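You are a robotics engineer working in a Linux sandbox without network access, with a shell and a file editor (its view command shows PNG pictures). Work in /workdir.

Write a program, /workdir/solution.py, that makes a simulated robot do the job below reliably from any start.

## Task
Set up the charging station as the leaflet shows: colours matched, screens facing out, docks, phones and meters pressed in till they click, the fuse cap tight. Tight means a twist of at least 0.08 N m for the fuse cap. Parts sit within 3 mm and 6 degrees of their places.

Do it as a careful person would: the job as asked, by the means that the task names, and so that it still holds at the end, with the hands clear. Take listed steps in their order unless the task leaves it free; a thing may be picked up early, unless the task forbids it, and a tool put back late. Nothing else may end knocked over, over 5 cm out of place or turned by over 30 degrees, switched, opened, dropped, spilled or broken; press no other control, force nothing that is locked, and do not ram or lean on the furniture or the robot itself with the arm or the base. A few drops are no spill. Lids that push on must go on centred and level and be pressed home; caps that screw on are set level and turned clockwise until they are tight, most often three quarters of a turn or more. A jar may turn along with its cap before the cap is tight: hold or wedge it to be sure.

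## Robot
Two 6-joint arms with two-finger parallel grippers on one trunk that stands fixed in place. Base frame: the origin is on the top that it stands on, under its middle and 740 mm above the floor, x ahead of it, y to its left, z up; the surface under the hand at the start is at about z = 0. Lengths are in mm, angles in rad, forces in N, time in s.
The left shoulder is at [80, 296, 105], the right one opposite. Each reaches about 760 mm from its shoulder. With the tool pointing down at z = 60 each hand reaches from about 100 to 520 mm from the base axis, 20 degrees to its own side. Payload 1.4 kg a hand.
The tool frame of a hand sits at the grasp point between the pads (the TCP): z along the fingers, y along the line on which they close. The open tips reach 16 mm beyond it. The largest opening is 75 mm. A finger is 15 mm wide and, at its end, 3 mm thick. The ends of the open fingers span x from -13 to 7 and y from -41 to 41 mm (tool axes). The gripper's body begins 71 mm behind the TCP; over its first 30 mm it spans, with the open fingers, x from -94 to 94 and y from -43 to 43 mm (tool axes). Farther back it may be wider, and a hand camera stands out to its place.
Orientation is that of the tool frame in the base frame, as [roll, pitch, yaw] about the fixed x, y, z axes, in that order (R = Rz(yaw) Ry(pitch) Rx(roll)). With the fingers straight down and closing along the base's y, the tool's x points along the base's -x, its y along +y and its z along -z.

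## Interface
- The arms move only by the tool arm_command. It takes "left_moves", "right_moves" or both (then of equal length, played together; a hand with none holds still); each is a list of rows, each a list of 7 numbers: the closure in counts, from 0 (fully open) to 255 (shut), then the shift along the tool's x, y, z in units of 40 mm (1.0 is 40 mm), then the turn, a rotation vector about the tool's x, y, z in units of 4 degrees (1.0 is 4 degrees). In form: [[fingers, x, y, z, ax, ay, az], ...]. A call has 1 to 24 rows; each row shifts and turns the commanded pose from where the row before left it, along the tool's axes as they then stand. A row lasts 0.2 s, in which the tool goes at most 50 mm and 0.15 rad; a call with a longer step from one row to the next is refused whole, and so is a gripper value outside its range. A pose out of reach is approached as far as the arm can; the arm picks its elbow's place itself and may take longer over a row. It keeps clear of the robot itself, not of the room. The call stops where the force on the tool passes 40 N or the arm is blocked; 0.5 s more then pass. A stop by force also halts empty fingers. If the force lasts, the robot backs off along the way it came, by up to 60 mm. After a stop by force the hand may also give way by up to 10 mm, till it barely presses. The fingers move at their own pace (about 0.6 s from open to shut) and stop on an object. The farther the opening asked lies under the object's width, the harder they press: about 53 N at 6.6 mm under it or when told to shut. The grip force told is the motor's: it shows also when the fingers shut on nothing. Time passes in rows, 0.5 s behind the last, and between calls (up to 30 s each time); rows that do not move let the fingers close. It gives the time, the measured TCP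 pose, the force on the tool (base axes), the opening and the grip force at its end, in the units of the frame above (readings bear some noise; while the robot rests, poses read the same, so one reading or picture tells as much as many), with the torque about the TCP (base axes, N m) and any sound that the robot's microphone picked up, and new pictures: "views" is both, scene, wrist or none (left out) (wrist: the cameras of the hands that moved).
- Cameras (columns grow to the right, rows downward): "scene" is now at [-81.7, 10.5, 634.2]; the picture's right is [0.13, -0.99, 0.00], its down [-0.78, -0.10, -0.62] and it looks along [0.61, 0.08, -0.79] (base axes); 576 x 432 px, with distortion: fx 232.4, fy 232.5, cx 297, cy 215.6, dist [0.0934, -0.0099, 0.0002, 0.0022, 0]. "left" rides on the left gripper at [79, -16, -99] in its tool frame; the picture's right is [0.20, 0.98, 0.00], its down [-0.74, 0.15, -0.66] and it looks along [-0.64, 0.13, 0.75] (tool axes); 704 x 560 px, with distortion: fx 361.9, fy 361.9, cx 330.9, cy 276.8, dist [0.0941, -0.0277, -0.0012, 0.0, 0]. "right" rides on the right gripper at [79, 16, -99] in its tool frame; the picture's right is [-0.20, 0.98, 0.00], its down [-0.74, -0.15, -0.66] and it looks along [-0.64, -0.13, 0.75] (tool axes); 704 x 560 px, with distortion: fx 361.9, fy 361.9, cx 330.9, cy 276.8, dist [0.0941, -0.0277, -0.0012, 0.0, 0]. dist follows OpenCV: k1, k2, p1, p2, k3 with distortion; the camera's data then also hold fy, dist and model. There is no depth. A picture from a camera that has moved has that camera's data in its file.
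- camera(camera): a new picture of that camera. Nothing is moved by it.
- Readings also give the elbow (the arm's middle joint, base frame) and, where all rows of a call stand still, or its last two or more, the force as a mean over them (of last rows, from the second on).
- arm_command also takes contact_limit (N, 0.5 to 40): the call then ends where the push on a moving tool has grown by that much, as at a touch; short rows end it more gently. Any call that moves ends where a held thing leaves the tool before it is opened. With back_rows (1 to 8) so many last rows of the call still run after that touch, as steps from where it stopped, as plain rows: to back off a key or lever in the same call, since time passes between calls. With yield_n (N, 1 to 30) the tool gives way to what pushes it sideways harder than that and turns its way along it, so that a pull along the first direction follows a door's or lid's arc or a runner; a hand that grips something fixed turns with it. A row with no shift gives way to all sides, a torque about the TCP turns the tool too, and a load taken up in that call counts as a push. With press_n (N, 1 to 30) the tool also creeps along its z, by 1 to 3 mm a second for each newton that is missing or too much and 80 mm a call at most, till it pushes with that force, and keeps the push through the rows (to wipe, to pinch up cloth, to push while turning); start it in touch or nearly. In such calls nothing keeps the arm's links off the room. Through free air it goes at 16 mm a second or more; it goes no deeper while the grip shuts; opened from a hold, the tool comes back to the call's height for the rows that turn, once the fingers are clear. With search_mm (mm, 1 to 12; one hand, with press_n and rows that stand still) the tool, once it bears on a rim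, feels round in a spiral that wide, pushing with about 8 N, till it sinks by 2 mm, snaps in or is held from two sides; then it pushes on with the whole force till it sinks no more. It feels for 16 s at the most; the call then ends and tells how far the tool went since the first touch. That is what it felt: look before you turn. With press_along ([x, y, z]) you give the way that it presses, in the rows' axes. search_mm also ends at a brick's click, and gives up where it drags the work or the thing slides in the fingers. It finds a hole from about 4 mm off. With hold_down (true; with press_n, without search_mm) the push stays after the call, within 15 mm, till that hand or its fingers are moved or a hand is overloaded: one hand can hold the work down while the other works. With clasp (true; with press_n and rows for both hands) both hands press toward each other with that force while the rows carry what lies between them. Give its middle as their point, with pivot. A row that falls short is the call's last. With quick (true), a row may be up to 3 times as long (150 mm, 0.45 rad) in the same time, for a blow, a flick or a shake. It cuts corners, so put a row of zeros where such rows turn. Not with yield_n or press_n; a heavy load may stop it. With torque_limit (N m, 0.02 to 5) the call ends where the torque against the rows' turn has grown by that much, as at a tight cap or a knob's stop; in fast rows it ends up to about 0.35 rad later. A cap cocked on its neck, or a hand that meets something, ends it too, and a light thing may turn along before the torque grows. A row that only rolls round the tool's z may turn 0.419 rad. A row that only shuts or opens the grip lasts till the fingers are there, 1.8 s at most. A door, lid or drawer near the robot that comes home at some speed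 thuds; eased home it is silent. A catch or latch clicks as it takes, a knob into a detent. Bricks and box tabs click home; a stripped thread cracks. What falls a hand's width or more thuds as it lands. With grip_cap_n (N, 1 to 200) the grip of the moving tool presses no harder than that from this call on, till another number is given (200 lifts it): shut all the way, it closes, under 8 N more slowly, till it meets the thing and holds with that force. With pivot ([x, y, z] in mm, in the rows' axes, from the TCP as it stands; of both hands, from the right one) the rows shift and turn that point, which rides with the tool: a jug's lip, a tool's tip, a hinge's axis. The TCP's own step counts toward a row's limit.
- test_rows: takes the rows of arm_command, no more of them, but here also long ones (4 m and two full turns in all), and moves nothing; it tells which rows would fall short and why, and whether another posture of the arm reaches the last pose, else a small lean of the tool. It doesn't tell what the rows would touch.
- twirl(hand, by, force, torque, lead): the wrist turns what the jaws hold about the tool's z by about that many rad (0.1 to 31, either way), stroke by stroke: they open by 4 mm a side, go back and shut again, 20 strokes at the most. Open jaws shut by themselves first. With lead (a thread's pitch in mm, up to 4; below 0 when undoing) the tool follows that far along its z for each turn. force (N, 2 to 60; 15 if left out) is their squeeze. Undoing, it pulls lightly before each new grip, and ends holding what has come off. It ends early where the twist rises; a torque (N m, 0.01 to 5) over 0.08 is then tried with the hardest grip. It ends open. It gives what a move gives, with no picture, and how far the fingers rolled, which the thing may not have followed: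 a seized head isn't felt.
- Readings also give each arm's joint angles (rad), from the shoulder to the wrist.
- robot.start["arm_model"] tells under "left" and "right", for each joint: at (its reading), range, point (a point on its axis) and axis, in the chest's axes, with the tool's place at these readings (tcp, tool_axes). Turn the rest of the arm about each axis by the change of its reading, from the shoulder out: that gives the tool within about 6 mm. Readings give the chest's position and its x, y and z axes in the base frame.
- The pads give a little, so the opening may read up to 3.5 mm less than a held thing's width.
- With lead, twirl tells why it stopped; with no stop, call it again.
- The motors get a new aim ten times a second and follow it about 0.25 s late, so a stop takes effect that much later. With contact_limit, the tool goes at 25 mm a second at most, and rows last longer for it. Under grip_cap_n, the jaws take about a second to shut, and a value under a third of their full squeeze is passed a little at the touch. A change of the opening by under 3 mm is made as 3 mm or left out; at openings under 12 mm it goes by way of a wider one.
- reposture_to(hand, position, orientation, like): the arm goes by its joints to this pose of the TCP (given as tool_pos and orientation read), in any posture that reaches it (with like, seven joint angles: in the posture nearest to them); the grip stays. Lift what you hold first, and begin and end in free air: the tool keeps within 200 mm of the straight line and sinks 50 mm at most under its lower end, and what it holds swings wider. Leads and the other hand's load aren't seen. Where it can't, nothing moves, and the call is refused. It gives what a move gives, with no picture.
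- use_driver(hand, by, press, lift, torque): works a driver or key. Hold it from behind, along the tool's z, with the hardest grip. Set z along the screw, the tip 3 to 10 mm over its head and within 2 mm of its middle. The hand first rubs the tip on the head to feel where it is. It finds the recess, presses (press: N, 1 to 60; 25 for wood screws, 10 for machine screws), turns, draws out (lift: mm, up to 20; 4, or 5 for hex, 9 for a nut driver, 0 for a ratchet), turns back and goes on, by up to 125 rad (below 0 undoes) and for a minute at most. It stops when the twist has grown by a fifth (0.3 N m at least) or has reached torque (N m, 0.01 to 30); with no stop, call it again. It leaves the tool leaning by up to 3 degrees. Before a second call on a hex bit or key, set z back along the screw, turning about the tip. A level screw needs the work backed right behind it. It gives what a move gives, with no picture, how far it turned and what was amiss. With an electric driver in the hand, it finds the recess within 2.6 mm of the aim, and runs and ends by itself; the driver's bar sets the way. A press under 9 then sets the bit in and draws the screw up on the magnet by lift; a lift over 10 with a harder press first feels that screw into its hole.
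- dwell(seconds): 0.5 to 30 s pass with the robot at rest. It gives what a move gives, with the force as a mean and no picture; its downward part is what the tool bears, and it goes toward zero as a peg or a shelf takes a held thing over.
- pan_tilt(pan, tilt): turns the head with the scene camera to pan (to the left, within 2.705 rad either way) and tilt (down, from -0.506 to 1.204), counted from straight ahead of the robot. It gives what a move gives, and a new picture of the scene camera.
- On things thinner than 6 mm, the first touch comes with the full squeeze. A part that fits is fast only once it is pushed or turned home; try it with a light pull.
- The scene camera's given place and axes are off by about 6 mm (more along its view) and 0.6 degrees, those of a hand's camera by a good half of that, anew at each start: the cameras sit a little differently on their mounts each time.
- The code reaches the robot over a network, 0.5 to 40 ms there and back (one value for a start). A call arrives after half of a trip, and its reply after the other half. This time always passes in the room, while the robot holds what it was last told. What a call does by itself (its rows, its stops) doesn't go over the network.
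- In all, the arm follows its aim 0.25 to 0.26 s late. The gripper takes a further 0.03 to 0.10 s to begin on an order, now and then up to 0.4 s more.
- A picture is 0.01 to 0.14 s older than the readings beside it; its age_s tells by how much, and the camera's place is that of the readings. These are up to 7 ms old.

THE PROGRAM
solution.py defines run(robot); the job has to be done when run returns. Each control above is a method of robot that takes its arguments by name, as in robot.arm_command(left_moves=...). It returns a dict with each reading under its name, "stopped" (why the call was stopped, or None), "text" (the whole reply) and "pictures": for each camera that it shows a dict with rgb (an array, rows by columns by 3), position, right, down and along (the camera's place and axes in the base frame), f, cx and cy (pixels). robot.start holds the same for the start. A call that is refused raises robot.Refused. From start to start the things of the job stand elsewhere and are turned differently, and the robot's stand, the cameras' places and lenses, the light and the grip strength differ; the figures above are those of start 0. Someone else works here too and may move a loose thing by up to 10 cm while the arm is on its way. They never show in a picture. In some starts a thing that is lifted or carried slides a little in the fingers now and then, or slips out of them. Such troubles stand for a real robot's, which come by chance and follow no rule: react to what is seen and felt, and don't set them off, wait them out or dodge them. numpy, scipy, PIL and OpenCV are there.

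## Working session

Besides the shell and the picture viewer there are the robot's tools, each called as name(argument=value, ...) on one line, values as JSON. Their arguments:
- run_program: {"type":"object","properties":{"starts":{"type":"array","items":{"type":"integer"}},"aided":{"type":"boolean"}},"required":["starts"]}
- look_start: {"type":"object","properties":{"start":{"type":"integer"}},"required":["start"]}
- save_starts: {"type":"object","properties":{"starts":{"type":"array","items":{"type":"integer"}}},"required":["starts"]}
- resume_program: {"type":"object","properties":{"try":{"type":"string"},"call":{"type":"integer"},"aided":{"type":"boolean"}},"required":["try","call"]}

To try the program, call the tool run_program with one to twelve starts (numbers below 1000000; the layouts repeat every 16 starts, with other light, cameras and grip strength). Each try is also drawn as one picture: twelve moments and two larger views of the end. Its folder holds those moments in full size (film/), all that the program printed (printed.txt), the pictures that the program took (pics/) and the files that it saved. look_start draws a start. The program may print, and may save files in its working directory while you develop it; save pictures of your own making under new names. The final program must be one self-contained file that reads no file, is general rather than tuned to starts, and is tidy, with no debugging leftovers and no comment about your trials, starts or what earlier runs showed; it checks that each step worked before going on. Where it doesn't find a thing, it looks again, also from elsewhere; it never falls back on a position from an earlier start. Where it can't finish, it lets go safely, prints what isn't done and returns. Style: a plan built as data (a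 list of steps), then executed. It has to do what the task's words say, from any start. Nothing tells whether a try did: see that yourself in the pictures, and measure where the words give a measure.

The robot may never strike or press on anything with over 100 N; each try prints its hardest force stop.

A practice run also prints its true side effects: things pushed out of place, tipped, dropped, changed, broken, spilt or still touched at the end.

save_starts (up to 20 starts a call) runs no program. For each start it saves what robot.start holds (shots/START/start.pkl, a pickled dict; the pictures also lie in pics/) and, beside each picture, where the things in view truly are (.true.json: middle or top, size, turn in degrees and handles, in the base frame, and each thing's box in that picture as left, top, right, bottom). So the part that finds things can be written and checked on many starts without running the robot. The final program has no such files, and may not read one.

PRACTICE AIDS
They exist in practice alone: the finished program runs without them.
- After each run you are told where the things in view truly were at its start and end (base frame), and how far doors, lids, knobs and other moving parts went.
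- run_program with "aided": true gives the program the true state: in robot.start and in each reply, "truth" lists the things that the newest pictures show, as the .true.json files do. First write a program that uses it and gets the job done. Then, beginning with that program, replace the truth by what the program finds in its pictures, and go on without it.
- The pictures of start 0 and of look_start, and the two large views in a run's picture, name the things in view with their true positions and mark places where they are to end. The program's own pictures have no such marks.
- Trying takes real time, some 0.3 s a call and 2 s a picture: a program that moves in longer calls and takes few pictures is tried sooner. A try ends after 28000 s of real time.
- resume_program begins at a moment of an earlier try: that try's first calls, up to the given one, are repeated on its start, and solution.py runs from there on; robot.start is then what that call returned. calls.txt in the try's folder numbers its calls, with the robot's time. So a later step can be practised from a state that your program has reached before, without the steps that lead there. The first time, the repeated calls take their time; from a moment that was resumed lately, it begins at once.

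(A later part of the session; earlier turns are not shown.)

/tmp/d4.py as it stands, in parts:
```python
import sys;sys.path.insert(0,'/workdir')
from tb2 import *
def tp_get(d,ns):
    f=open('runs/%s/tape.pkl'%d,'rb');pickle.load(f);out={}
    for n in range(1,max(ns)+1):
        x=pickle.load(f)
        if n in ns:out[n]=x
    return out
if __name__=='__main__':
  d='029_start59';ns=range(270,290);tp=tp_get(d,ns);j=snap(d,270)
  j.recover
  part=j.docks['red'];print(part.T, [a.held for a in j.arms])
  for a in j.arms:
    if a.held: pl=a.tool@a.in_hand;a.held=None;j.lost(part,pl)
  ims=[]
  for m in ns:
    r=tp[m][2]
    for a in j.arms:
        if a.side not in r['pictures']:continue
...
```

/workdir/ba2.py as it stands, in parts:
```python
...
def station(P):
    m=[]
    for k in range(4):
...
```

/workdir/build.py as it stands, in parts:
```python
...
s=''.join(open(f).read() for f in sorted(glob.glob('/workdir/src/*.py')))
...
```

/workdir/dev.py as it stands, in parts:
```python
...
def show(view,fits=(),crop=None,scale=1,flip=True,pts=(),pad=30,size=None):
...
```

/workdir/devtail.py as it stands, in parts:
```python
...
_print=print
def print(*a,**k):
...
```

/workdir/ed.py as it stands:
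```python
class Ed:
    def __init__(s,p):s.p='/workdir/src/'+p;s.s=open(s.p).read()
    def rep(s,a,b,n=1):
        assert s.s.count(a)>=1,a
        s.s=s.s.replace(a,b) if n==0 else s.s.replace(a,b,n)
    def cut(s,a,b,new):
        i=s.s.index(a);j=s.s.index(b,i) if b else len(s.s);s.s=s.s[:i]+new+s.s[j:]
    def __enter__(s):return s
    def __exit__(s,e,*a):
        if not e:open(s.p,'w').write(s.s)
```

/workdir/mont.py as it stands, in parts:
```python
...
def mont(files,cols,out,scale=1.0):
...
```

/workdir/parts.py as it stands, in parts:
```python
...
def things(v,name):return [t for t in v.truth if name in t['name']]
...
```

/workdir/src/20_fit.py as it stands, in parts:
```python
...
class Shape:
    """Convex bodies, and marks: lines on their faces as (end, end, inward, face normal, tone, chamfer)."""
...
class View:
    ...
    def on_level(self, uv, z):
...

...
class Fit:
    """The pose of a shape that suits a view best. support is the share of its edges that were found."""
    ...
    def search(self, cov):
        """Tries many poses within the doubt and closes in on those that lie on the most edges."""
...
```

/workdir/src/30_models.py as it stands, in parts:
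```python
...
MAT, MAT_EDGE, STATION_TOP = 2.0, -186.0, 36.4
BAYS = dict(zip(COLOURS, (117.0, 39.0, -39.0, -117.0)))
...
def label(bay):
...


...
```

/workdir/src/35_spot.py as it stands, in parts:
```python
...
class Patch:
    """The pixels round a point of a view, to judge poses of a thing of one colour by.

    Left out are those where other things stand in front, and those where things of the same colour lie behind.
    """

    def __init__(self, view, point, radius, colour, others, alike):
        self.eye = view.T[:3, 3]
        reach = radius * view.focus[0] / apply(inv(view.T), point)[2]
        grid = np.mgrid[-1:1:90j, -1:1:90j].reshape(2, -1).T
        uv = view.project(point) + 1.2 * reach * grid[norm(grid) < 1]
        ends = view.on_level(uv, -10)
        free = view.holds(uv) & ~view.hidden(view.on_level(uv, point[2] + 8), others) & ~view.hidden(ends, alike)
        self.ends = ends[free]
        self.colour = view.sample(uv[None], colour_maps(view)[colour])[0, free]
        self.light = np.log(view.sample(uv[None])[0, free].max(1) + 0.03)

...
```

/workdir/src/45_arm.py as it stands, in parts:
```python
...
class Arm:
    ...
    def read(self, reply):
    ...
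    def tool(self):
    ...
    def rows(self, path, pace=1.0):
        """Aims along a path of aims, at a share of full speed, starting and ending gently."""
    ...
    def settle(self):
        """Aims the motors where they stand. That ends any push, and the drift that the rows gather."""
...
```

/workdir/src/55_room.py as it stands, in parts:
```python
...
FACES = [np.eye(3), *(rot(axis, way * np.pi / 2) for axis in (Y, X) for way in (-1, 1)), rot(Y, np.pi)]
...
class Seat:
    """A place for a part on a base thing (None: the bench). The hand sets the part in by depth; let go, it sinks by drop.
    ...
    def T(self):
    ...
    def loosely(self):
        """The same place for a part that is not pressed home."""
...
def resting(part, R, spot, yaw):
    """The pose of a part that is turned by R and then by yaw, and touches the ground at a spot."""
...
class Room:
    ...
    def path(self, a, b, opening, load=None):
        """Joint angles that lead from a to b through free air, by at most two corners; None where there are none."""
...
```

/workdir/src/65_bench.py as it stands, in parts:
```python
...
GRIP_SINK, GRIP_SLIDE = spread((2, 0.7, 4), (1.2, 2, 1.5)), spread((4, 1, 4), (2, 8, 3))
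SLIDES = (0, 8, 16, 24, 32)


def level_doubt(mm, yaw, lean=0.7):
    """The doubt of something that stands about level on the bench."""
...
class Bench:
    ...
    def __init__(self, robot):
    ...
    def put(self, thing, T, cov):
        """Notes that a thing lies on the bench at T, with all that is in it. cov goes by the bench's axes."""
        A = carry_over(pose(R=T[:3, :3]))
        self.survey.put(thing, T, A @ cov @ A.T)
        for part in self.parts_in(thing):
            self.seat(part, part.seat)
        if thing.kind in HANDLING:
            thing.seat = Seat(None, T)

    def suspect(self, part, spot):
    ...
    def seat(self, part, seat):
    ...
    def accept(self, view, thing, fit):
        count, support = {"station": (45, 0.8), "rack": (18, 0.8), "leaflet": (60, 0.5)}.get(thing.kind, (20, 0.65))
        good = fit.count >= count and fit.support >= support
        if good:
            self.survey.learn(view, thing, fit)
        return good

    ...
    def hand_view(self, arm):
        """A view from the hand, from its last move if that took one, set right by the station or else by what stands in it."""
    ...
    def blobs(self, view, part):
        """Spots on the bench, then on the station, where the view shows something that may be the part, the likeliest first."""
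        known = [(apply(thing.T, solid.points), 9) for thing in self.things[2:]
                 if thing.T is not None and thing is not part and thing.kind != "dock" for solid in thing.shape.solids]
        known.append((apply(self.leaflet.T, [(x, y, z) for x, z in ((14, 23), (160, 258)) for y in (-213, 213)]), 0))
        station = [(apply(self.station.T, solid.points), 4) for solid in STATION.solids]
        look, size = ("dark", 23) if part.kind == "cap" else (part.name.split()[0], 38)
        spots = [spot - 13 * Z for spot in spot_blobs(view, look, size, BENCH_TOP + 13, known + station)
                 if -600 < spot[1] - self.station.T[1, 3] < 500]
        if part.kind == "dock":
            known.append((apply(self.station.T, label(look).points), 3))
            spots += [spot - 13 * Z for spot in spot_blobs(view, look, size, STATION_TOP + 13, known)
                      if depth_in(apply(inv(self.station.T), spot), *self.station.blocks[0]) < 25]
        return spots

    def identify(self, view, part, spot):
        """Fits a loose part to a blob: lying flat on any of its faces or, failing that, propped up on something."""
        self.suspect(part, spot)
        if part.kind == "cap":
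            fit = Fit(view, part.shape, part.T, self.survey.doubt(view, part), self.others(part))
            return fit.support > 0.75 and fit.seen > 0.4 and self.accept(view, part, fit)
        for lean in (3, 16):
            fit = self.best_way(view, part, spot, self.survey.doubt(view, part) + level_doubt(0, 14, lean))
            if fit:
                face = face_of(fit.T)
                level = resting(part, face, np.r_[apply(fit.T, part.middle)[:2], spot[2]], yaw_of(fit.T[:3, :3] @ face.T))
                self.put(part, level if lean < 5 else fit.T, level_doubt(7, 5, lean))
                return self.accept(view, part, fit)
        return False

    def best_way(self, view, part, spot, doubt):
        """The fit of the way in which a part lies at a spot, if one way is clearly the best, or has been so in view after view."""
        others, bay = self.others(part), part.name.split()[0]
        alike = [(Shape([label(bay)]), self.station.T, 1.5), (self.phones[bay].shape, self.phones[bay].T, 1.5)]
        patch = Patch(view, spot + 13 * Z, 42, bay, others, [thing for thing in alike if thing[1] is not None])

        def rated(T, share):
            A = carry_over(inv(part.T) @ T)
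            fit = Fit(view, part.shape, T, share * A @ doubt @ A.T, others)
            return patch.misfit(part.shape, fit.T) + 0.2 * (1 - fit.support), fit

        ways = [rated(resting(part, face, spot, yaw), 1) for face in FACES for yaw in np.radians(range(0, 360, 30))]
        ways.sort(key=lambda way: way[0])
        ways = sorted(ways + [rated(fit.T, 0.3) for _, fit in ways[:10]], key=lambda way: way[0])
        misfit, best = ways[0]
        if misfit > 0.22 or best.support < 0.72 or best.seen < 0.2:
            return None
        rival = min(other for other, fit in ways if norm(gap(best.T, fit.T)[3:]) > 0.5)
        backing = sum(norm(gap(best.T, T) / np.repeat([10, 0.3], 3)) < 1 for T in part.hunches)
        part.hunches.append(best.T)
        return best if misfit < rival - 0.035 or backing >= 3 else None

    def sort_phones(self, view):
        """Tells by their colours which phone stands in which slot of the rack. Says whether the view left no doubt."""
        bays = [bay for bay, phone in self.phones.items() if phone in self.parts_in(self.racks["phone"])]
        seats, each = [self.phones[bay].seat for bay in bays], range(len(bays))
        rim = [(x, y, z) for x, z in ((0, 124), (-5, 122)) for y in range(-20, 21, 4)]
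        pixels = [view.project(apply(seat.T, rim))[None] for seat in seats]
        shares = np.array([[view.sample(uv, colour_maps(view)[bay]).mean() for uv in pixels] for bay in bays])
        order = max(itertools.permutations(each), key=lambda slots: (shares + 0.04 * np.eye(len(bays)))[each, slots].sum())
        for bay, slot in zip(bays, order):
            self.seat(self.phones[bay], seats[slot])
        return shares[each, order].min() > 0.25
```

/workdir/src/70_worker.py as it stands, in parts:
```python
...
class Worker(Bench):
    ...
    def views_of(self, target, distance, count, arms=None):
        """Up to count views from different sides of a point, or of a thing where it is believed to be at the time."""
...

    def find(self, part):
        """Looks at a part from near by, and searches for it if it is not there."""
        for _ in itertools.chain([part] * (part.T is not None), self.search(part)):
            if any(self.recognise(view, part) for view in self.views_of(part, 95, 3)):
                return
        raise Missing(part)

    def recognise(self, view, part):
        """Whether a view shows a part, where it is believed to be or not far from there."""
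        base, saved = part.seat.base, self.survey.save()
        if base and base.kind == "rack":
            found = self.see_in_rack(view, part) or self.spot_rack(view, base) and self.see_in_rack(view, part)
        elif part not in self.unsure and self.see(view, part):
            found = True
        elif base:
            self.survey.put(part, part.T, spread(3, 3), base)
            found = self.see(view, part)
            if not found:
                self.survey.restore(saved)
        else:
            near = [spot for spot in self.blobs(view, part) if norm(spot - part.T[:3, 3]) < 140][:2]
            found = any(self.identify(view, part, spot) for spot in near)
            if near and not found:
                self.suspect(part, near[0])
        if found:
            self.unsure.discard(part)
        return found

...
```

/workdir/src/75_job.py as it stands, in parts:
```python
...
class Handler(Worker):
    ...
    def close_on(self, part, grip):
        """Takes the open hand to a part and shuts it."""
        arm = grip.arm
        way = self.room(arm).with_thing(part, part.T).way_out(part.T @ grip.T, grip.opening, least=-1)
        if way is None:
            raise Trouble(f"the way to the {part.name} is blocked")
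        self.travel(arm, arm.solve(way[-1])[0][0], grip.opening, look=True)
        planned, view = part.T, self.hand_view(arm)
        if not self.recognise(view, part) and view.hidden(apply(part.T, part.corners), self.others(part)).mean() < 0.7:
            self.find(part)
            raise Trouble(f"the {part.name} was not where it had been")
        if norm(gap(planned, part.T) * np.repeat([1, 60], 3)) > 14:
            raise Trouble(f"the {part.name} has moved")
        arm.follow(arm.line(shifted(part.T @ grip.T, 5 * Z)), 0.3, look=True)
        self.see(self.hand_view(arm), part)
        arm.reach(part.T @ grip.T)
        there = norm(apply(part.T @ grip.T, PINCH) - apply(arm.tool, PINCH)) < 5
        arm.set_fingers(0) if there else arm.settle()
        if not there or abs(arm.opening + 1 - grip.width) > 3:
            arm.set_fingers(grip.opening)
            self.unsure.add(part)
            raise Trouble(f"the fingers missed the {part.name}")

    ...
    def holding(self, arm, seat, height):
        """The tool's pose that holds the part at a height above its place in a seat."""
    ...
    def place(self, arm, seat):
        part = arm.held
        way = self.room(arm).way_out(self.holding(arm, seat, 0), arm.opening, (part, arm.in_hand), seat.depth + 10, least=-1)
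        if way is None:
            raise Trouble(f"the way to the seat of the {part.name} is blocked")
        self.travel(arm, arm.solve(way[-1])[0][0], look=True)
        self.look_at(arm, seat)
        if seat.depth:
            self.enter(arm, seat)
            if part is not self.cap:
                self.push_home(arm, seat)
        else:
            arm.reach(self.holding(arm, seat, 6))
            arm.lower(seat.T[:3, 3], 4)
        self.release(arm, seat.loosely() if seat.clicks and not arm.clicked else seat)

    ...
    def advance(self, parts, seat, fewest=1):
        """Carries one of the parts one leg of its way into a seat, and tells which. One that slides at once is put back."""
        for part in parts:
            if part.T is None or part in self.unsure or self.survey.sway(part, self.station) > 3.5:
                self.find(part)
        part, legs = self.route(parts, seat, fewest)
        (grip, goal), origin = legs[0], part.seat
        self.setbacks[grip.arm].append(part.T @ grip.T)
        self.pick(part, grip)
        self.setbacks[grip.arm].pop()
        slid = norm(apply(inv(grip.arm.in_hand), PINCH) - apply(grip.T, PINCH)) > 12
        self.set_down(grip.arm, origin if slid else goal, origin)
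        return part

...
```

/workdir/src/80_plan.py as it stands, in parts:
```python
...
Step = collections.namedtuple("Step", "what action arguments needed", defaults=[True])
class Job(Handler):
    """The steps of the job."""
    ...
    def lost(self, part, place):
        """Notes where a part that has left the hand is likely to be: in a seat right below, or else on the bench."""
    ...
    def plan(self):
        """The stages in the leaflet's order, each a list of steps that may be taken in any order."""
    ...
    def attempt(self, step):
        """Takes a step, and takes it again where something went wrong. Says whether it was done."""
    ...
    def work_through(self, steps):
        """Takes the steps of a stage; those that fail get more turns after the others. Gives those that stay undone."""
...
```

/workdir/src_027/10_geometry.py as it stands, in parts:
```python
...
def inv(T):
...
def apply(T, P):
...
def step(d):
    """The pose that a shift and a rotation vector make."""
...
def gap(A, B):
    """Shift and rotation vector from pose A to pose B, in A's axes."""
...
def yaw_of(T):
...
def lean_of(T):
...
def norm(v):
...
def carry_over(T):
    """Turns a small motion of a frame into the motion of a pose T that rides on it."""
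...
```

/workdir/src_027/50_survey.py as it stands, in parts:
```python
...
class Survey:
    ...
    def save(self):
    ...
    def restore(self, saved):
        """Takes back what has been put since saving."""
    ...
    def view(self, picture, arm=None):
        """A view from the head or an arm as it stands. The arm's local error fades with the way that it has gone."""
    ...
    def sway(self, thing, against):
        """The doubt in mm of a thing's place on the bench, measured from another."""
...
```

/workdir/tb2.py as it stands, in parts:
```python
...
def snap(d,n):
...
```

```bash
cd /workdir && cat > /tmp/e.py <<'E'
import sys;sys.path.insert(0,'/workdir')
from ed import Ed
with Ed('75_job.py') as e:
    e.rep('''            arm.settle()
            self.setbacks[arm].append(self.holding(arm, seat, 0))
''','''            arm.settle()
''')
    e.rep('''        if seat.depth:
            self.enter''','''        if seat.base:
            self.enter''')
    e.rep('''        for part in parts:
            if part.T is None or part in self.unsure or self.survey.sway(part, self.station) > 3.5:
                self.find(part)
''','''        self.make_sure(parts)
''')
with Ed('70_worker.py') as e:
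    e.rep('''    def find(self, part):''','''    def in_doubt(self, part):
        return part.T is None or part in self.unsure or self.survey.sway(part, self.station) > 3.5

    def make_sure(self, parts):
        """Looks at those of the parts whose places are in doubt, and at such loose things as may be in the way."""
        for part in filter(self.in_doubt, parts):
            self.find(part)
        for other in (*self.docks.values(), self.cap):
            if other.T is not None and other not in self.missing and self.in_doubt(other):
                if any(norm((other.T - part.T)[:3, 3]) < 70 for part in parts):
                    any(self.recognise(view, other) for view in self.views_of(other, 95, 2))

    def find(self, part):''')
with Ed('65_bench.py') as e:
    e.rep('''            thing.seat = Seat(None, T)
''','''            sunk = STATION_TOP - apply(T, thing.corners)[:, 2].min()
            thing.seat = Seat(None, T, sunk if 0 < sunk < 15 else 0.0)
''')
    e.rep('''        count, support = {"station": (45, 0.8), "rack": (18, 0.8), "leaflet": (60, 0.5)}.get(thing.kind, (20, 0.65))
        good = fit.count >= count and fit.support >= support
''','''        good = any(fit.count >= count and fit.support >= support for count, support in ENOUGH.get(thing.kind, [(20, 0.65)]))
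''')
    e.rep('''SLIDES = (0, 8, 16, 24, 32)
''','''SLIDES = (0, 8, 16, 24, 32)
# How many edge points a fit needs, and which share of them has to be found.
ENOUGH = {"station": [(45, 0.8)], "rack": [(18, 0.8)], "leaflet": [(60, 0.5)], "rest": [(20, 0.65), (70, 0.55)]}
''')
E
python /tmp/e.py; python build.py; cat > /tmp/d5.py <<'E'
import sys;sys.path.insert(0,'/workdir');sys.path.insert(0,'/tmp')
from d4 import *
def bw(self, view, part, spot, doubt):
        others, bay = self.others(part), part.name.split()[0]
        alike = [(Shape([label(bay)]), self.station.T, 1.5), (self.phones[bay].shape, self.phones[bay].T, 1.5)]
        patch = Patch(view, spot + 13 * Z, 42, bay, others, [thing for thing in alike if thing[1] is not None])
        def rated(T, share):
            A = carry_over(inv(part.T) @ T)
            fit = Fit(view, part.shape, T, share * A @ doubt @ A.T, others)
            return patch.misfit(part.shape, fit.T) + 0.2 * (1 - fit.support), fit
        ways = [rated(resting(part, face, spot, yaw), 1) for face in FACES for yaw in np.radians(range(0, 360, 30))]
        ways.sort(key=lambda way: way[0])
        ways = sorted(ways + [rated(fit.T, 0.3) for _, fit in ways[:10]], key=lambda way: way[0])
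        misfit, best = ways[0]
        rival,rf = min(((other,fit) for other, fit in ways if norm(gap(best.T, fit.T)[3:]) > 0.5),key=lambda w:w[0])
        print('   misfit %.3f rival %.3f sup %.2f seen %.2f n %d'%(misfit,rival,best.support,best.seen,best.count),(apply(inv(self.station.T)@best.T,part.middle)-(31,BAYS[bay],0)).round(),best.T[:3,[0,2]].T.round(1).tolist(),rf.T[:3,[0,2]].T.round(1).tolist())
        return None
def test(d,n,bay,n1,verbose=True):
  ns=range(n,n1);tp=tp_get(d,ns);j=snap(d,n);part=j.docks[bay]
  if verbose:type(j).best_way=bw
  for a in j.arms:
    if a.held: pl=a.tool@a.in_hand;a.held=None;j.lost(part,pl)
  for m in ns:
    r=tp[m][2]
    for a in j.arms:
        if a.side not in r['pictures']:continue
        a.read(r);a.reply={**r,'pictures':{a.side:pic(tp,m,a.side)}};v=j.hand_view(a)
        for spot in [s for s in j.blobs(v,part) if norm(s-part.T[:3,3])<140][:1]:
            t0=time.time();sv=j.survey.save()
            ok=j.identify(v,part,spot);print(m,a.side,v.shows_station,spot.round(),ok,(apply(inv(j.station.T)@part.T,part.middle)-(31,BAYS[bay],0)).round(),'yaw %.0f lean %.0f'%(np.degrees(yaw_of(part.T)),np.degrees(lean_of(part.T))),'%.0fs'%(time.time()-t0))
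            j.survey.restore(sv)
if __name__=='__main__':
  test('030_start67',174,'red',183);test('030_start66',263,'yellow',271);test('030_start68',158,'red',162)
E
python /tmp/d5.py
```

```text
2449 lines
   misfit 0.230 rival 0.273 sup 0.60 seen 0.36 n 65 [-2. -1. 11.] [[-0.0, -0.0, 1.0], [1.0, 0.0, 0.0]] [[-0.1, -0.0, -1.0], [-1.0, 0.0, 0.1]]
   misfit 0.212 rival 0.225 sup 0.57 seen 0.41 n 74 [-1. -0. 12.] [[-0.1, -0.1, 1.0], [1.0, 0.1, 0.2]] [[1.0, 0.0, -0.0], [0.0, 0.0, 1.0]]
182 left True [413. 214.  36.] False [-17.  -1.  13.] yaw 0 lean 0 4s
   misfit 0.058 rival 0.240 sup 1.00 seen 0.17 n 30 [ 1.  3. 10.] [[-0.0, 0.2, -1.0], [1.0, 0.0, -0.0]] [[-1.0, -0.0, 0.1], [-0.1, -0.0, -1.0]]
   misfit 0.058 rival 0.226 sup 1.00 seen 0.16 n 29 [ 1.  3. 10.] [[-0.0, 0.2, -1.0], [1.0, 0.0, -0.0]] [[1.0, -0.0, -0.1], [-0.1, 0.3, -0.9]]
270 left True [375. 144.  36.] False [-12.   7.  14.] yaw 0 lean 0 5s
   misfit 0.220 rival 0.224 sup 0.72 seen 0.47 n 87 [-5.  6. 16.] [[-0.1, 0.9, 0.4], [-1.0, -0.1, 0.1]] [[1.0, 0.1, -0.1], [0.1, -0.9, -0.4]]
   misfit 0.094 rival 0.166 sup 1.00 seen 0.37 n 62 [ 3.  7. 15.] [[0.1, -0.9, -0.4], [1.0, 0.1, -0.1]] [[0.7, 0.7, -0.2], [-0.5, 0.6, 0.6]]
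161 left True [444. 269.  36.] False [-18.  17.  13.] yaw 0 lean 0 5s
```

```bash
cd /workdir && cat > /tmp/e.py <<'E'
import sys;sys.path.insert(0,'/workdir')
from ed import Ed
with Ed('65_bench.py') as e:
    e.rep('''        known = [(apply(thing.T, solid.points), 9) for thing in self.things[2:]
                 if thing.T is not None and thing is not part and thing.kind != "dock" for solid in thing.shape.solids]
''','''        known = [(apply(thing.T, solid.points), 9) for thing in self.things[2:]
                 if thing.T is not None and thing is not part and thing.kind not in ("dock", "rest")
                 for solid in thing.shape.solids]
''')
    e.rep('''        """Fits a loose part to a blob: lying flat on any of its faces or, failing that, propped up on something."""''',
    '''        """Fits a loose part to a blob: lying flat on any of its faces or in a hole or, failing that, propped up."""''')
    e.rep('''                self.put(part, level if lean < 5 else fit.T, level_doubt(7, 5, lean))
''','''                flat = lean < 5 and abs(level - fit.T)[2, 3] < 4
                self.put(part, level if flat else fit.T, level_doubt(7, 5, lean))
''')
    e.rep('''        ways.sort(key=lambda way: way[0])
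''','''        holes = [self.seats["dock", other].loosely().T for other in BAYS]
        ways += [rated(T, 0.02) for T in holes if norm(T[:3, 3] - spot) < 35]
        ways.sort(key=lambda way: way[0])
''')
    e.rep("best.seen < 0.2","best.seen < 0.15")
E
python /tmp/e.py; python build.py; cat > /tmp/d8.py <<'E'
import sys;sys.path.insert(0,'/workdir');sys.path.insert(0,'/tmp')
from d4 import *
import re
def test(d,n,bay,n1):
  ns=range(n,n1);tp=tp_get(d,ns);j=snap(d,n);part=j.docks[bay];out=[]
  for a in j.arms:
    if a.held: pl=a.tool@a.in_hand;a.held=None;j.lost(part,pl)
  for m in ns:
    r=tp[m][2]
    for a in j.arms:
        if a.side not in r['pictures']:continue
        a.read(r);a.reply={**r,'pictures':{a.side:pic(tp,m,a.side)}};v=j.hand_view(a)
        ok=j.recognise(v,part);t=[t for t in r.get('truth') or [] if t['name']==part.name]
        if ok:
            print(d,n,'found at',m-n,apply(part.T,part.middle).round(),'yaw %.0f lean %.0f depth %.1f'%(np.degrees(yaw_of(part.T))-90,np.degrees(lean_of(part.T)),part.seat.depth),t and (t[0]['centre'],t[0]['yaw'],t[0]['tilt']),flush=True);return
  print(d,n,'NOT FOUND',t and (t[0]['centre'],t[0]['yaw'],t[0]['tilt']))
if __name__=='__main__':
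  for d in sys.argv[1:]:
    for l in open('runs/%s/log.txt'%d):
        m=re.search(r'#(\d+) TROUBLE the (\w+) dock: .*slipped',l)
        if m:test(d,int(m[1]),m[2],int(m[1])+10)
E
python /tmp/d8.py 030_start6{4,5,6,7} 029_start59 > /tmp/o1 2>&1 & python /tmp/d8.py 030_start{68,69,70,71} >/tmp/o2 2>&1; wait; cat /tmp/o1 /tmp/o2
```

```text
2453 lines
030_start64 153 found at 6 [ 304. -208.   14.] yaw -102 lean 0 depth 0.0 ([299.0, -204.0, 15.0], -101.0, 0)
030_start64 292 found at 3 [349. 173.  15.] yaw -236 lean 180 depth 0.0 ([333.0, 182.0, 15.0], -55.0, 179)
030_start65 112 found at 7 [418. 117.  49.] yaw -93 lean 1 depth 0.0 ([417.0, 113.0, 49.0], -93.0, 0)
030_start65 155 found at 7 [485. 337.  13.] yaw 66 lean 180 depth 0.0 ([488.0, 329.0, 15.0], -115.0, 179)
030_start65 304 found at 3 [ 375. -123.   50.] yaw -136 lean 90 depth 0.0 ([372.0, -126.0, 50.0], -60.0, 90)
030_start65 316 found at 3 [240.  32.  14.] yaw -81 lean 179 depth 0.0 ([239.0, 30.0, 15.0], 98.0, 179)
030_start66 263 found at 3 [387. 141.  46.] yaw 3 lean 90 depth 8.1 ([391.0, 135.0, 46.0], -89.0, 90)
030_start66 352 found at 4 [285. 505.  13.] yaw -89 lean 1 depth 0.0 ([294.0, 495.0, 13.0], -90.0, 0)
030_start67 174 NOT FOUND ([440.0, 210.0, 43.0], -90.0, 0)
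030_start67 238 found at 3 [256. 100.  16.] yaw -184 lean 1 depth 0.0 ([264.0, 98.0, 15.0], 175.0, 0)
029_start59 270 found at 8 [442. 190.  48.] yaw -101 lean 0 depth 0.0 ([428.0, 202.0, 49.0], -99.0, 0)
030_start68 158 NOT FOUND ([442.0, 267.0, 52.0], -85.0, 90)
030_start68 192 found at 5 [358.  85.  17.] yaw -244 lean 90 depth 0.0 ([340.0, 93.0, 16.0], -100.0, 90)
030_start68 289 found at 3 [292. 251.  14.] yaw -32 lean 1 depth 0.0 ([269.0, 257.0, 15.0], -30.0, 0)
030_start68 328 found at 3 [222. -76.  15.] yaw 87 lean 88 depth 0.0 ([207.0, -71.0, 15.0], 134.0, 87)
030_start69 143 found at 3 [172.  86.  13.] yaw 7 lean 91 depth 0.0 ([171.0, 88.0, 14.0], 123.0, 90)
030_start69 218 found at 5 [145. 185.  12.] yaw 76 lean 1 depth 0.0 ([144.0, 186.0, 13.0], 77.0, 0)
030_start69 235 found at 4 [285.  29.  15.] yaw -28 lean 1 depth 0.0 ([286.0, 30.0, 15.0], -27.0, 0)
030_start70 166 found at 4 [274.  89.  15.] yaw -34 lean 1 depth 0.0 ([276.0, 90.0, 15.0], -35.0, 0)
030_start70 205 found at 5 [194.  45.  15.] yaw -183 lean 1 depth 0.0 ([196.0, 47.0, 13.0], 176.0, 0)
030_start70 249 found at 3 [178.  80.  14.] yaw -75 lean 1 depth 0.0 ([181.0, 82.0, 13.0], -76.0, 0)
030_start71 201 found at 3 [385. 192.  55.] yaw -101 lean 90 depth 0.0 ([379.0, 185.0, 56.0], -148.0, 90)
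030_start71 277 NOT FOUND ([281.0, 299.0, 16.0], 126.0, 90)
030_start71 341 found at 4 [333. 399.  14.] yaw -151 lean 0 depth 0.0 ([334.0, 391.0, 15.0], -152.0, 0)
```

```bash
cd /workdir && cat > /tmp/d5.py <<'E'
import sys;sys.path.insert(0,'/workdir');sys.path.insert(0,'/tmp')
from d4 import *
import inspect
src=open('/workdir/src/65_bench.py').read();a=src.index('    def best_way');b=src.index('    def sort_phones')
import textwrap
code=textwrap.dedent(src[a:b]).replace("    if misfit > 0.22","""    rival,rf = min(((other,fit) for other, fit in ways if norm(gap(best.T, fit.T)[3:]) > 0.5),key=lambda w:w[0])
    print('   misfit %.3f rival %.3f sup %.2f seen %.2f n %d'%(misfit,rival,best.support,best.seen,best.count),(apply(inv(self.station.T)@best.T,part.middle)-(31,BAYS[bay],0)).round(),best.T[:3,[0,2]].T.round(1).tolist(),rf.T[:3,[0,2]].T.round(1).tolist(),[(round(x[0],3),x[1].support) for x in [rated(T,0.02) for T in holes if norm(T[:3, 3] - spot) < 35]])
    PICS.append(show(view,[best],crop=True,size=(400,300)))
    if misfit > 0.22""")
PICS=[];exec(code)
def test(d,n,bay,n1):
  ns=range(n,n1);tp=tp_get(d,ns);j=snap(d,n);part=j.docks[bay]
  type(j).best_way=best_way
  for a in j.arms:
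    if a.held: pl=a.tool@a.in_hand;a.held=None;j.lost(part,pl)
  for m in ns:
    r=tp[m][2]
    for a in j.arms:
        if a.side not in r['pictures']:continue
        a.read(r);a.reply={**r,'pictures':{a.side:pic(tp,m,a.side)}};v=j.hand_view(a)
        print(m,[s.round() for s in j.blobs(v,part)],part.T[:3,3].round());print(j.recognise(v,part))
if __name__=='__main__':
  test('030_start67',174,'red',183);test('030_start68',158,'red',162)
  for i,p in enumerate(PICS):cv2.imwrite('/tmp/p%d.png'%i,p)
  mont(['/tmp/p%d.png'%i for i in range(len(PICS))],4,'v/a.png',1)
E
python /tmp/d5.py
```

```text
178 [array([420., 216.,  36.])] [432. 215.   1.]
   misfit 0.244 rival 0.247 sup 0.83 seen 0.32 n 64 [-1. -0.  4.] [[0.0, 0.0, 1.0], [1.0, 0.0, -0.0]] [[-0.1, -0.0, -1.0], [-1.0, -0.0, 0.1]] [(np.float64(0.249), np.float64(0.7254901960784313))]
   misfit 0.175 rival 0.229 sup 0.89 seen 0.10 n 19 [-4.  1.  6.] [[-0.9, 0.0, 0.4], [-0.4, 0.1, -0.9]] [[1.0, 0.0, -0.1], [0.1, -0.0, 1.0]] [(np.float64(0.252), np.float64(0.7058823529411765))]
False
180 [array([415., 212.,  36.])] [420. 216.  36.]
   misfit 0.260 rival 0.266 sup 0.61 seen 0.26 n 51 [1. 1. 6.] [[1.0, 0.1, -0.0], [0.0, 0.0, 1.0]] [[-0.2, -0.1, -1.0], [0.8, -0.6, -0.1]] [(np.float64(0.26), np.float64(0.5806451612903226))]
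   misfit 0.247 rival 0.261 sup 0.73 seen 0.28 n 51 [-10.  -1.   7.] [[0.7, -0.7, -0.2], [-0.3, -0.1, -1.0]] [[-0.7, 0.7, 0.1], [-0.2, -0.1, -1.0]] [(np.float64(0.27), np.float64(0.5686274509803921))]
False
182 [array([424., 215.,  36.])] [415. 212.  36.]
   misfit 0.200 rival 0.228 sup 0.79 seen 0.19 n 34 [-0. -0.  7.] [[1.0, 0.0, -0.0], [0.0, 0.0, 1.0]] [[0.0, 0.1, -1.0], [-1.0, -0.1, -0.0]] [(np.float64(0.2), np.float64(0.7941176470588235))]
   misfit 0.192 rival 0.201 sup 0.81 seen 0.09 n 16 [-1. -0.  3.] [[-1.0, 0.0, 0.2], [-0.2, -0.1, -1.0]] [[1.0, 0.0, -0.0], [0.0, 0.0, 1.0]] [(np.float64(0.201), np.float64(0.78125))]
False
161 [array([566., 296.,   1.]), array([467., 261.,  36.])] [450. 252.   1.]
   misfit 0.200 rival 0.200 sup 0.00 seen 0.00 n 0 [104.  47. -21.] [[1.0, 0.0, 0.0], [0.0, 0.0, 1.0]] [[0.9, 0.5, 0.0], [0.0, 0.0, 1.0]] []Traceback (most recent call last):
  File "/tmp/d5.py", line 23, in <module>
    test('030_start67',174,'red',183);test('030_start68',158,'red',162)
                                      ~~~~^^^^^^^^^^^^^^^^^^^^^^^^^^^^^
  File "/tmp/d5.py", line 21, in test
    print(m,[s.round() for s in j.blobs(v,part)],part.T[:3,3].round());print(j.recognise(v,part))
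                                                                             ~~~~~~~~~~~^^^^^^^^
  File "/workdir/src/70_worker.py", line 159, in recognise
    found = any(self.identify(view, part, spot) for spot in near)
  File "/workdir/src/70_worker.py", line 159, in <genexpr>
    found = any(self.identify(view, part, spot) for spot in near)
                ~~~~~~~~~~~~~^^^^^^^^^^^^^^^^^^
  File "/workdir/src/65_bench.py", line 224, in identify
    fit = self.best_way(view, part, spot, self.survey.doubt(view, part) + level_doubt(0, 14, lean))
  File "<string>", line 20, in best_way
  File "/workdir/dev.py", line 7, in show
    uv=np.concatenate([f.edges.uv for f in fits if f.count>=6]+[p for p in pts]);lo=np.maximum(uv.min(0)-pad,0).astype(int);hi=np.minimum(uv.max(0)+pad,view.size).astype(int);crop=(*lo,*hi)
ValueError: need at least one array to concatenate
```

```bash
cd /workdir && cat > /tmp/e.py <<'E'
import sys;sys.path.insert(0,'/workdir')
from ed import Ed
with Ed('35_spot.py') as e:
    e.rep('''    """The pixels round a point of a view, to judge poses of a thing of one colour by.
''','''    """The pixels of a view round a spot on the ground, to judge poses of a thing of one colour by.
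''')
    e.rep('''    def __init__(self, view, point, radius, colour, others, alike):
        self.eye = view.T[:3, 3]
''','''    def __init__(self, view, spot, radius, colour, others, alike):
        self.eye, point = view.T[:3, 3], spot + 13 * Z
''')
    e.rep("ends = view.on_level(uv, -10)","ends = view.on_level(uv, spot[2] - 2)")
with Ed('65_bench.py') as e:
    e.rep("Patch(view, spot + 13 * Z, 42,","Patch(view, spot, 42,")
E
python /tmp/e.py; python build.py; sed -i 's/    PICS.append/    if best.count>6:PICS.append/' /tmp/d5.py; python /tmp/d5.py
```

```text
2453 lines
178 [array([420., 216.,  36.])] [432. 215.   1.]
   misfit 0.117 rival 0.135 sup 0.83 seen 0.32 n 64 [-1. -0.  4.] [[0.0, 0.0, 1.0], [1.0, 0.0, -0.0]] [[1.0, 0.0, -0.0], [0.0, -0.0, 1.0]] [(np.float64(0.137), np.float64(0.7254901960784313))]
   misfit 0.124 rival 0.138 sup 0.80 seen 0.26 n 51 [-0.  0.  4.] [[0.1, -0.0, 1.0], [1.0, 0.0, -0.1]] [[-0.4, 0.0, -0.9], [-0.9, -0.0, 0.4]] [(np.float64(0.14), np.float64(0.7058823529411765))]
False
180 [array([415., 212.,  36.])] [420. 216.  36.]
   misfit 0.181 rival 0.233 sup 0.61 seen 0.26 n 51 [1. 1. 6.] [[1.0, 0.1, -0.0], [0.0, 0.0, 1.0]] [[0.2, 0.1, 1.0], [1.0, -0.2, -0.1]] [(np.float64(0.195), np.float64(0.5806451612903226))]
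   misfit 0.199 rival 0.220 sup 0.57 seen 0.26 n 51 [0. 0. 6.] [[1.0, 0.0, -0.0], [0.0, 0.0, 1.0]] [[0.2, 0.0, 1.0], [1.0, -0.2, -0.2]] [(np.float64(0.199), np.float64(0.5686274509803921))]
False
182 [array([424., 215.,  36.])] [415. 212.  36.]
   misfit 0.141 rival 0.224 sup 0.79 seen 0.19 n 34 [-0. -0.  7.] [[1.0, 0.0, -0.0], [0.0, 0.0, 1.0]] [[-0.0, -0.0, 1.0], [1.0, 0.0, 0.0]] [(np.float64(0.141), np.float64(0.7941176470588235))]
True
161 [array([566., 296.,   1.]), array([467., 261.,  36.])] [450. 252.   1.]
   misfit 0.200 rival 0.200 sup 0.00 seen 0.00 n 0 [104.  47. -21.] [[1.0, 0.0, 0.0], [0.0, 0.0, 1.0]] [[0.9, 0.5, 0.0], [0.0, 0.0, 1.0]] []
   misfit 0.200 rival 0.200 sup 0.00 seen 0.00 n 0 [104.  47. -21.] [[1.0, 0.0, 0.0], [0.0, 0.0, 1.0]] [[0.9, 0.5, 0.0], [0.0, 0.0, 1.0]] []
   misfit 0.078 rival 0.108 sup 0.97 seen 0.36 n 61 [ 1.  6. 16.] [[0.0, -0.9, -0.4], [1.0, 0.1, -0.0]] [[-0.1, 0.9, 0.4], [1.0, 0.1, -0.0]] [(np.float64(1.014), np.float64(0.0625))]
   misfit 0.084 rival 0.104 sup 1.00 seen 0.37 n 62 [ 3.  7. 15.] [[0.1, -0.9, -0.4], [1.0, 0.1, -0.0]] [[-0.1, 0.9, 0.4], [1.0, 0.1, -0.0]] [(np.float64(1.028), np.float64(0.07936507936507936))]
False
```

View /workdir/v/a.png

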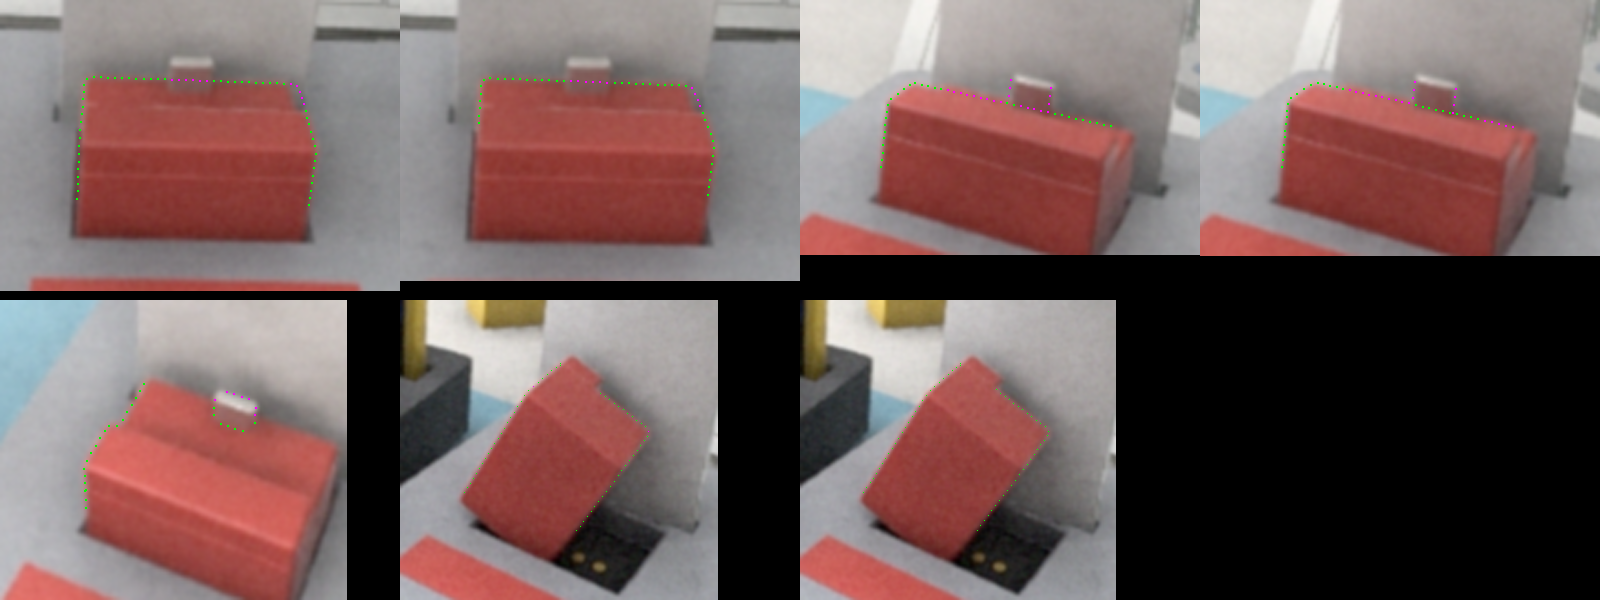

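```bash
cd /workdir && cat > /tmp/e.py <<'E'
import sys;sys.path.insert(0,'/workdir')
from ed import Ed
with Ed('70_worker.py') as e:
    e.rep('''            near = [spot for spot in self.blobs(view, part) if norm(spot - part.T[:3, 3]) < 140][:2]
''','''            away = lambda spot: norm((spot - part.T[:3, 3])[:2])
            near = sorted([spot for spot in self.blobs(view, part) if away(spot) < 140][:2], key=away)
''')
E
python /tmp/e.py; python build.py; cat > exp.py <<'E'
class Dropper:
    def __init__(s,r,n): s.r=r;s.start=r.start;s.Refused=r.Refused;s.count=None;s.rng=np.random.default_rng(n);s.done=set();s.job=None;s.D={}
    def __getattr__(s,name): return getattr(s.r,name)
    def arm_command(s,**k):
        side='left' if 'left_moves' in k else 'right';rows=k[side+'_moves']
        arm=s.job and s.job.arms[side=='right']
        if not(arm and arm.held and arm.held.kind=='dock' and arm.held.name not in s.done):return s.r.arm_command(**k)
        D=s.D.setdefault(arm.held.name,s.rng.choice([6,12,20,35,60,90]));home=s.job.seats['dock',arm.held.name.split()[0]].T[:3,3]
        T=arm.tool;count=None
        for i,r in enumerate(rows):
            T=T@step(np.array(r[1:])*np.repeat([40,np.radians(4)],3));p=apply(T,arm.foot)
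            if norm((p-home)[:2])<D and p[2]>home[2]+10:count=i;break
        if count is None:return s.r.arm_command(**k)
        cut=[list(r) for r in rows[:count+2]]
        for r in cut[count:]:r[0]=255*(1-(arm.width+7)/75)
        s.done.add(arm.held.name)
        s.r.arm_command(**{side+'_moves':cut[:24],'views':'none'})
        rep=s.r.arm_command(**{side+'_moves':[[255,0,0,0,0,0,0]],'views':'none'})
        return {**rep,'stopped':'left'}
def experiment(robot,n):
    robot=Dropper(robot,n)
    job=Job(robot);robot.job=job
    job.attempt(Step("surveying the bench", job.survey_bench, ()))
    P=job.plan()
    undone=[st.what for stage in (P[0],P[4],P[5],P[6],P[9]) for st in job.work_through(stage)]
    _print('drops',len(robot.done),'undone',undone)
E
```

```text
2454 lines
```

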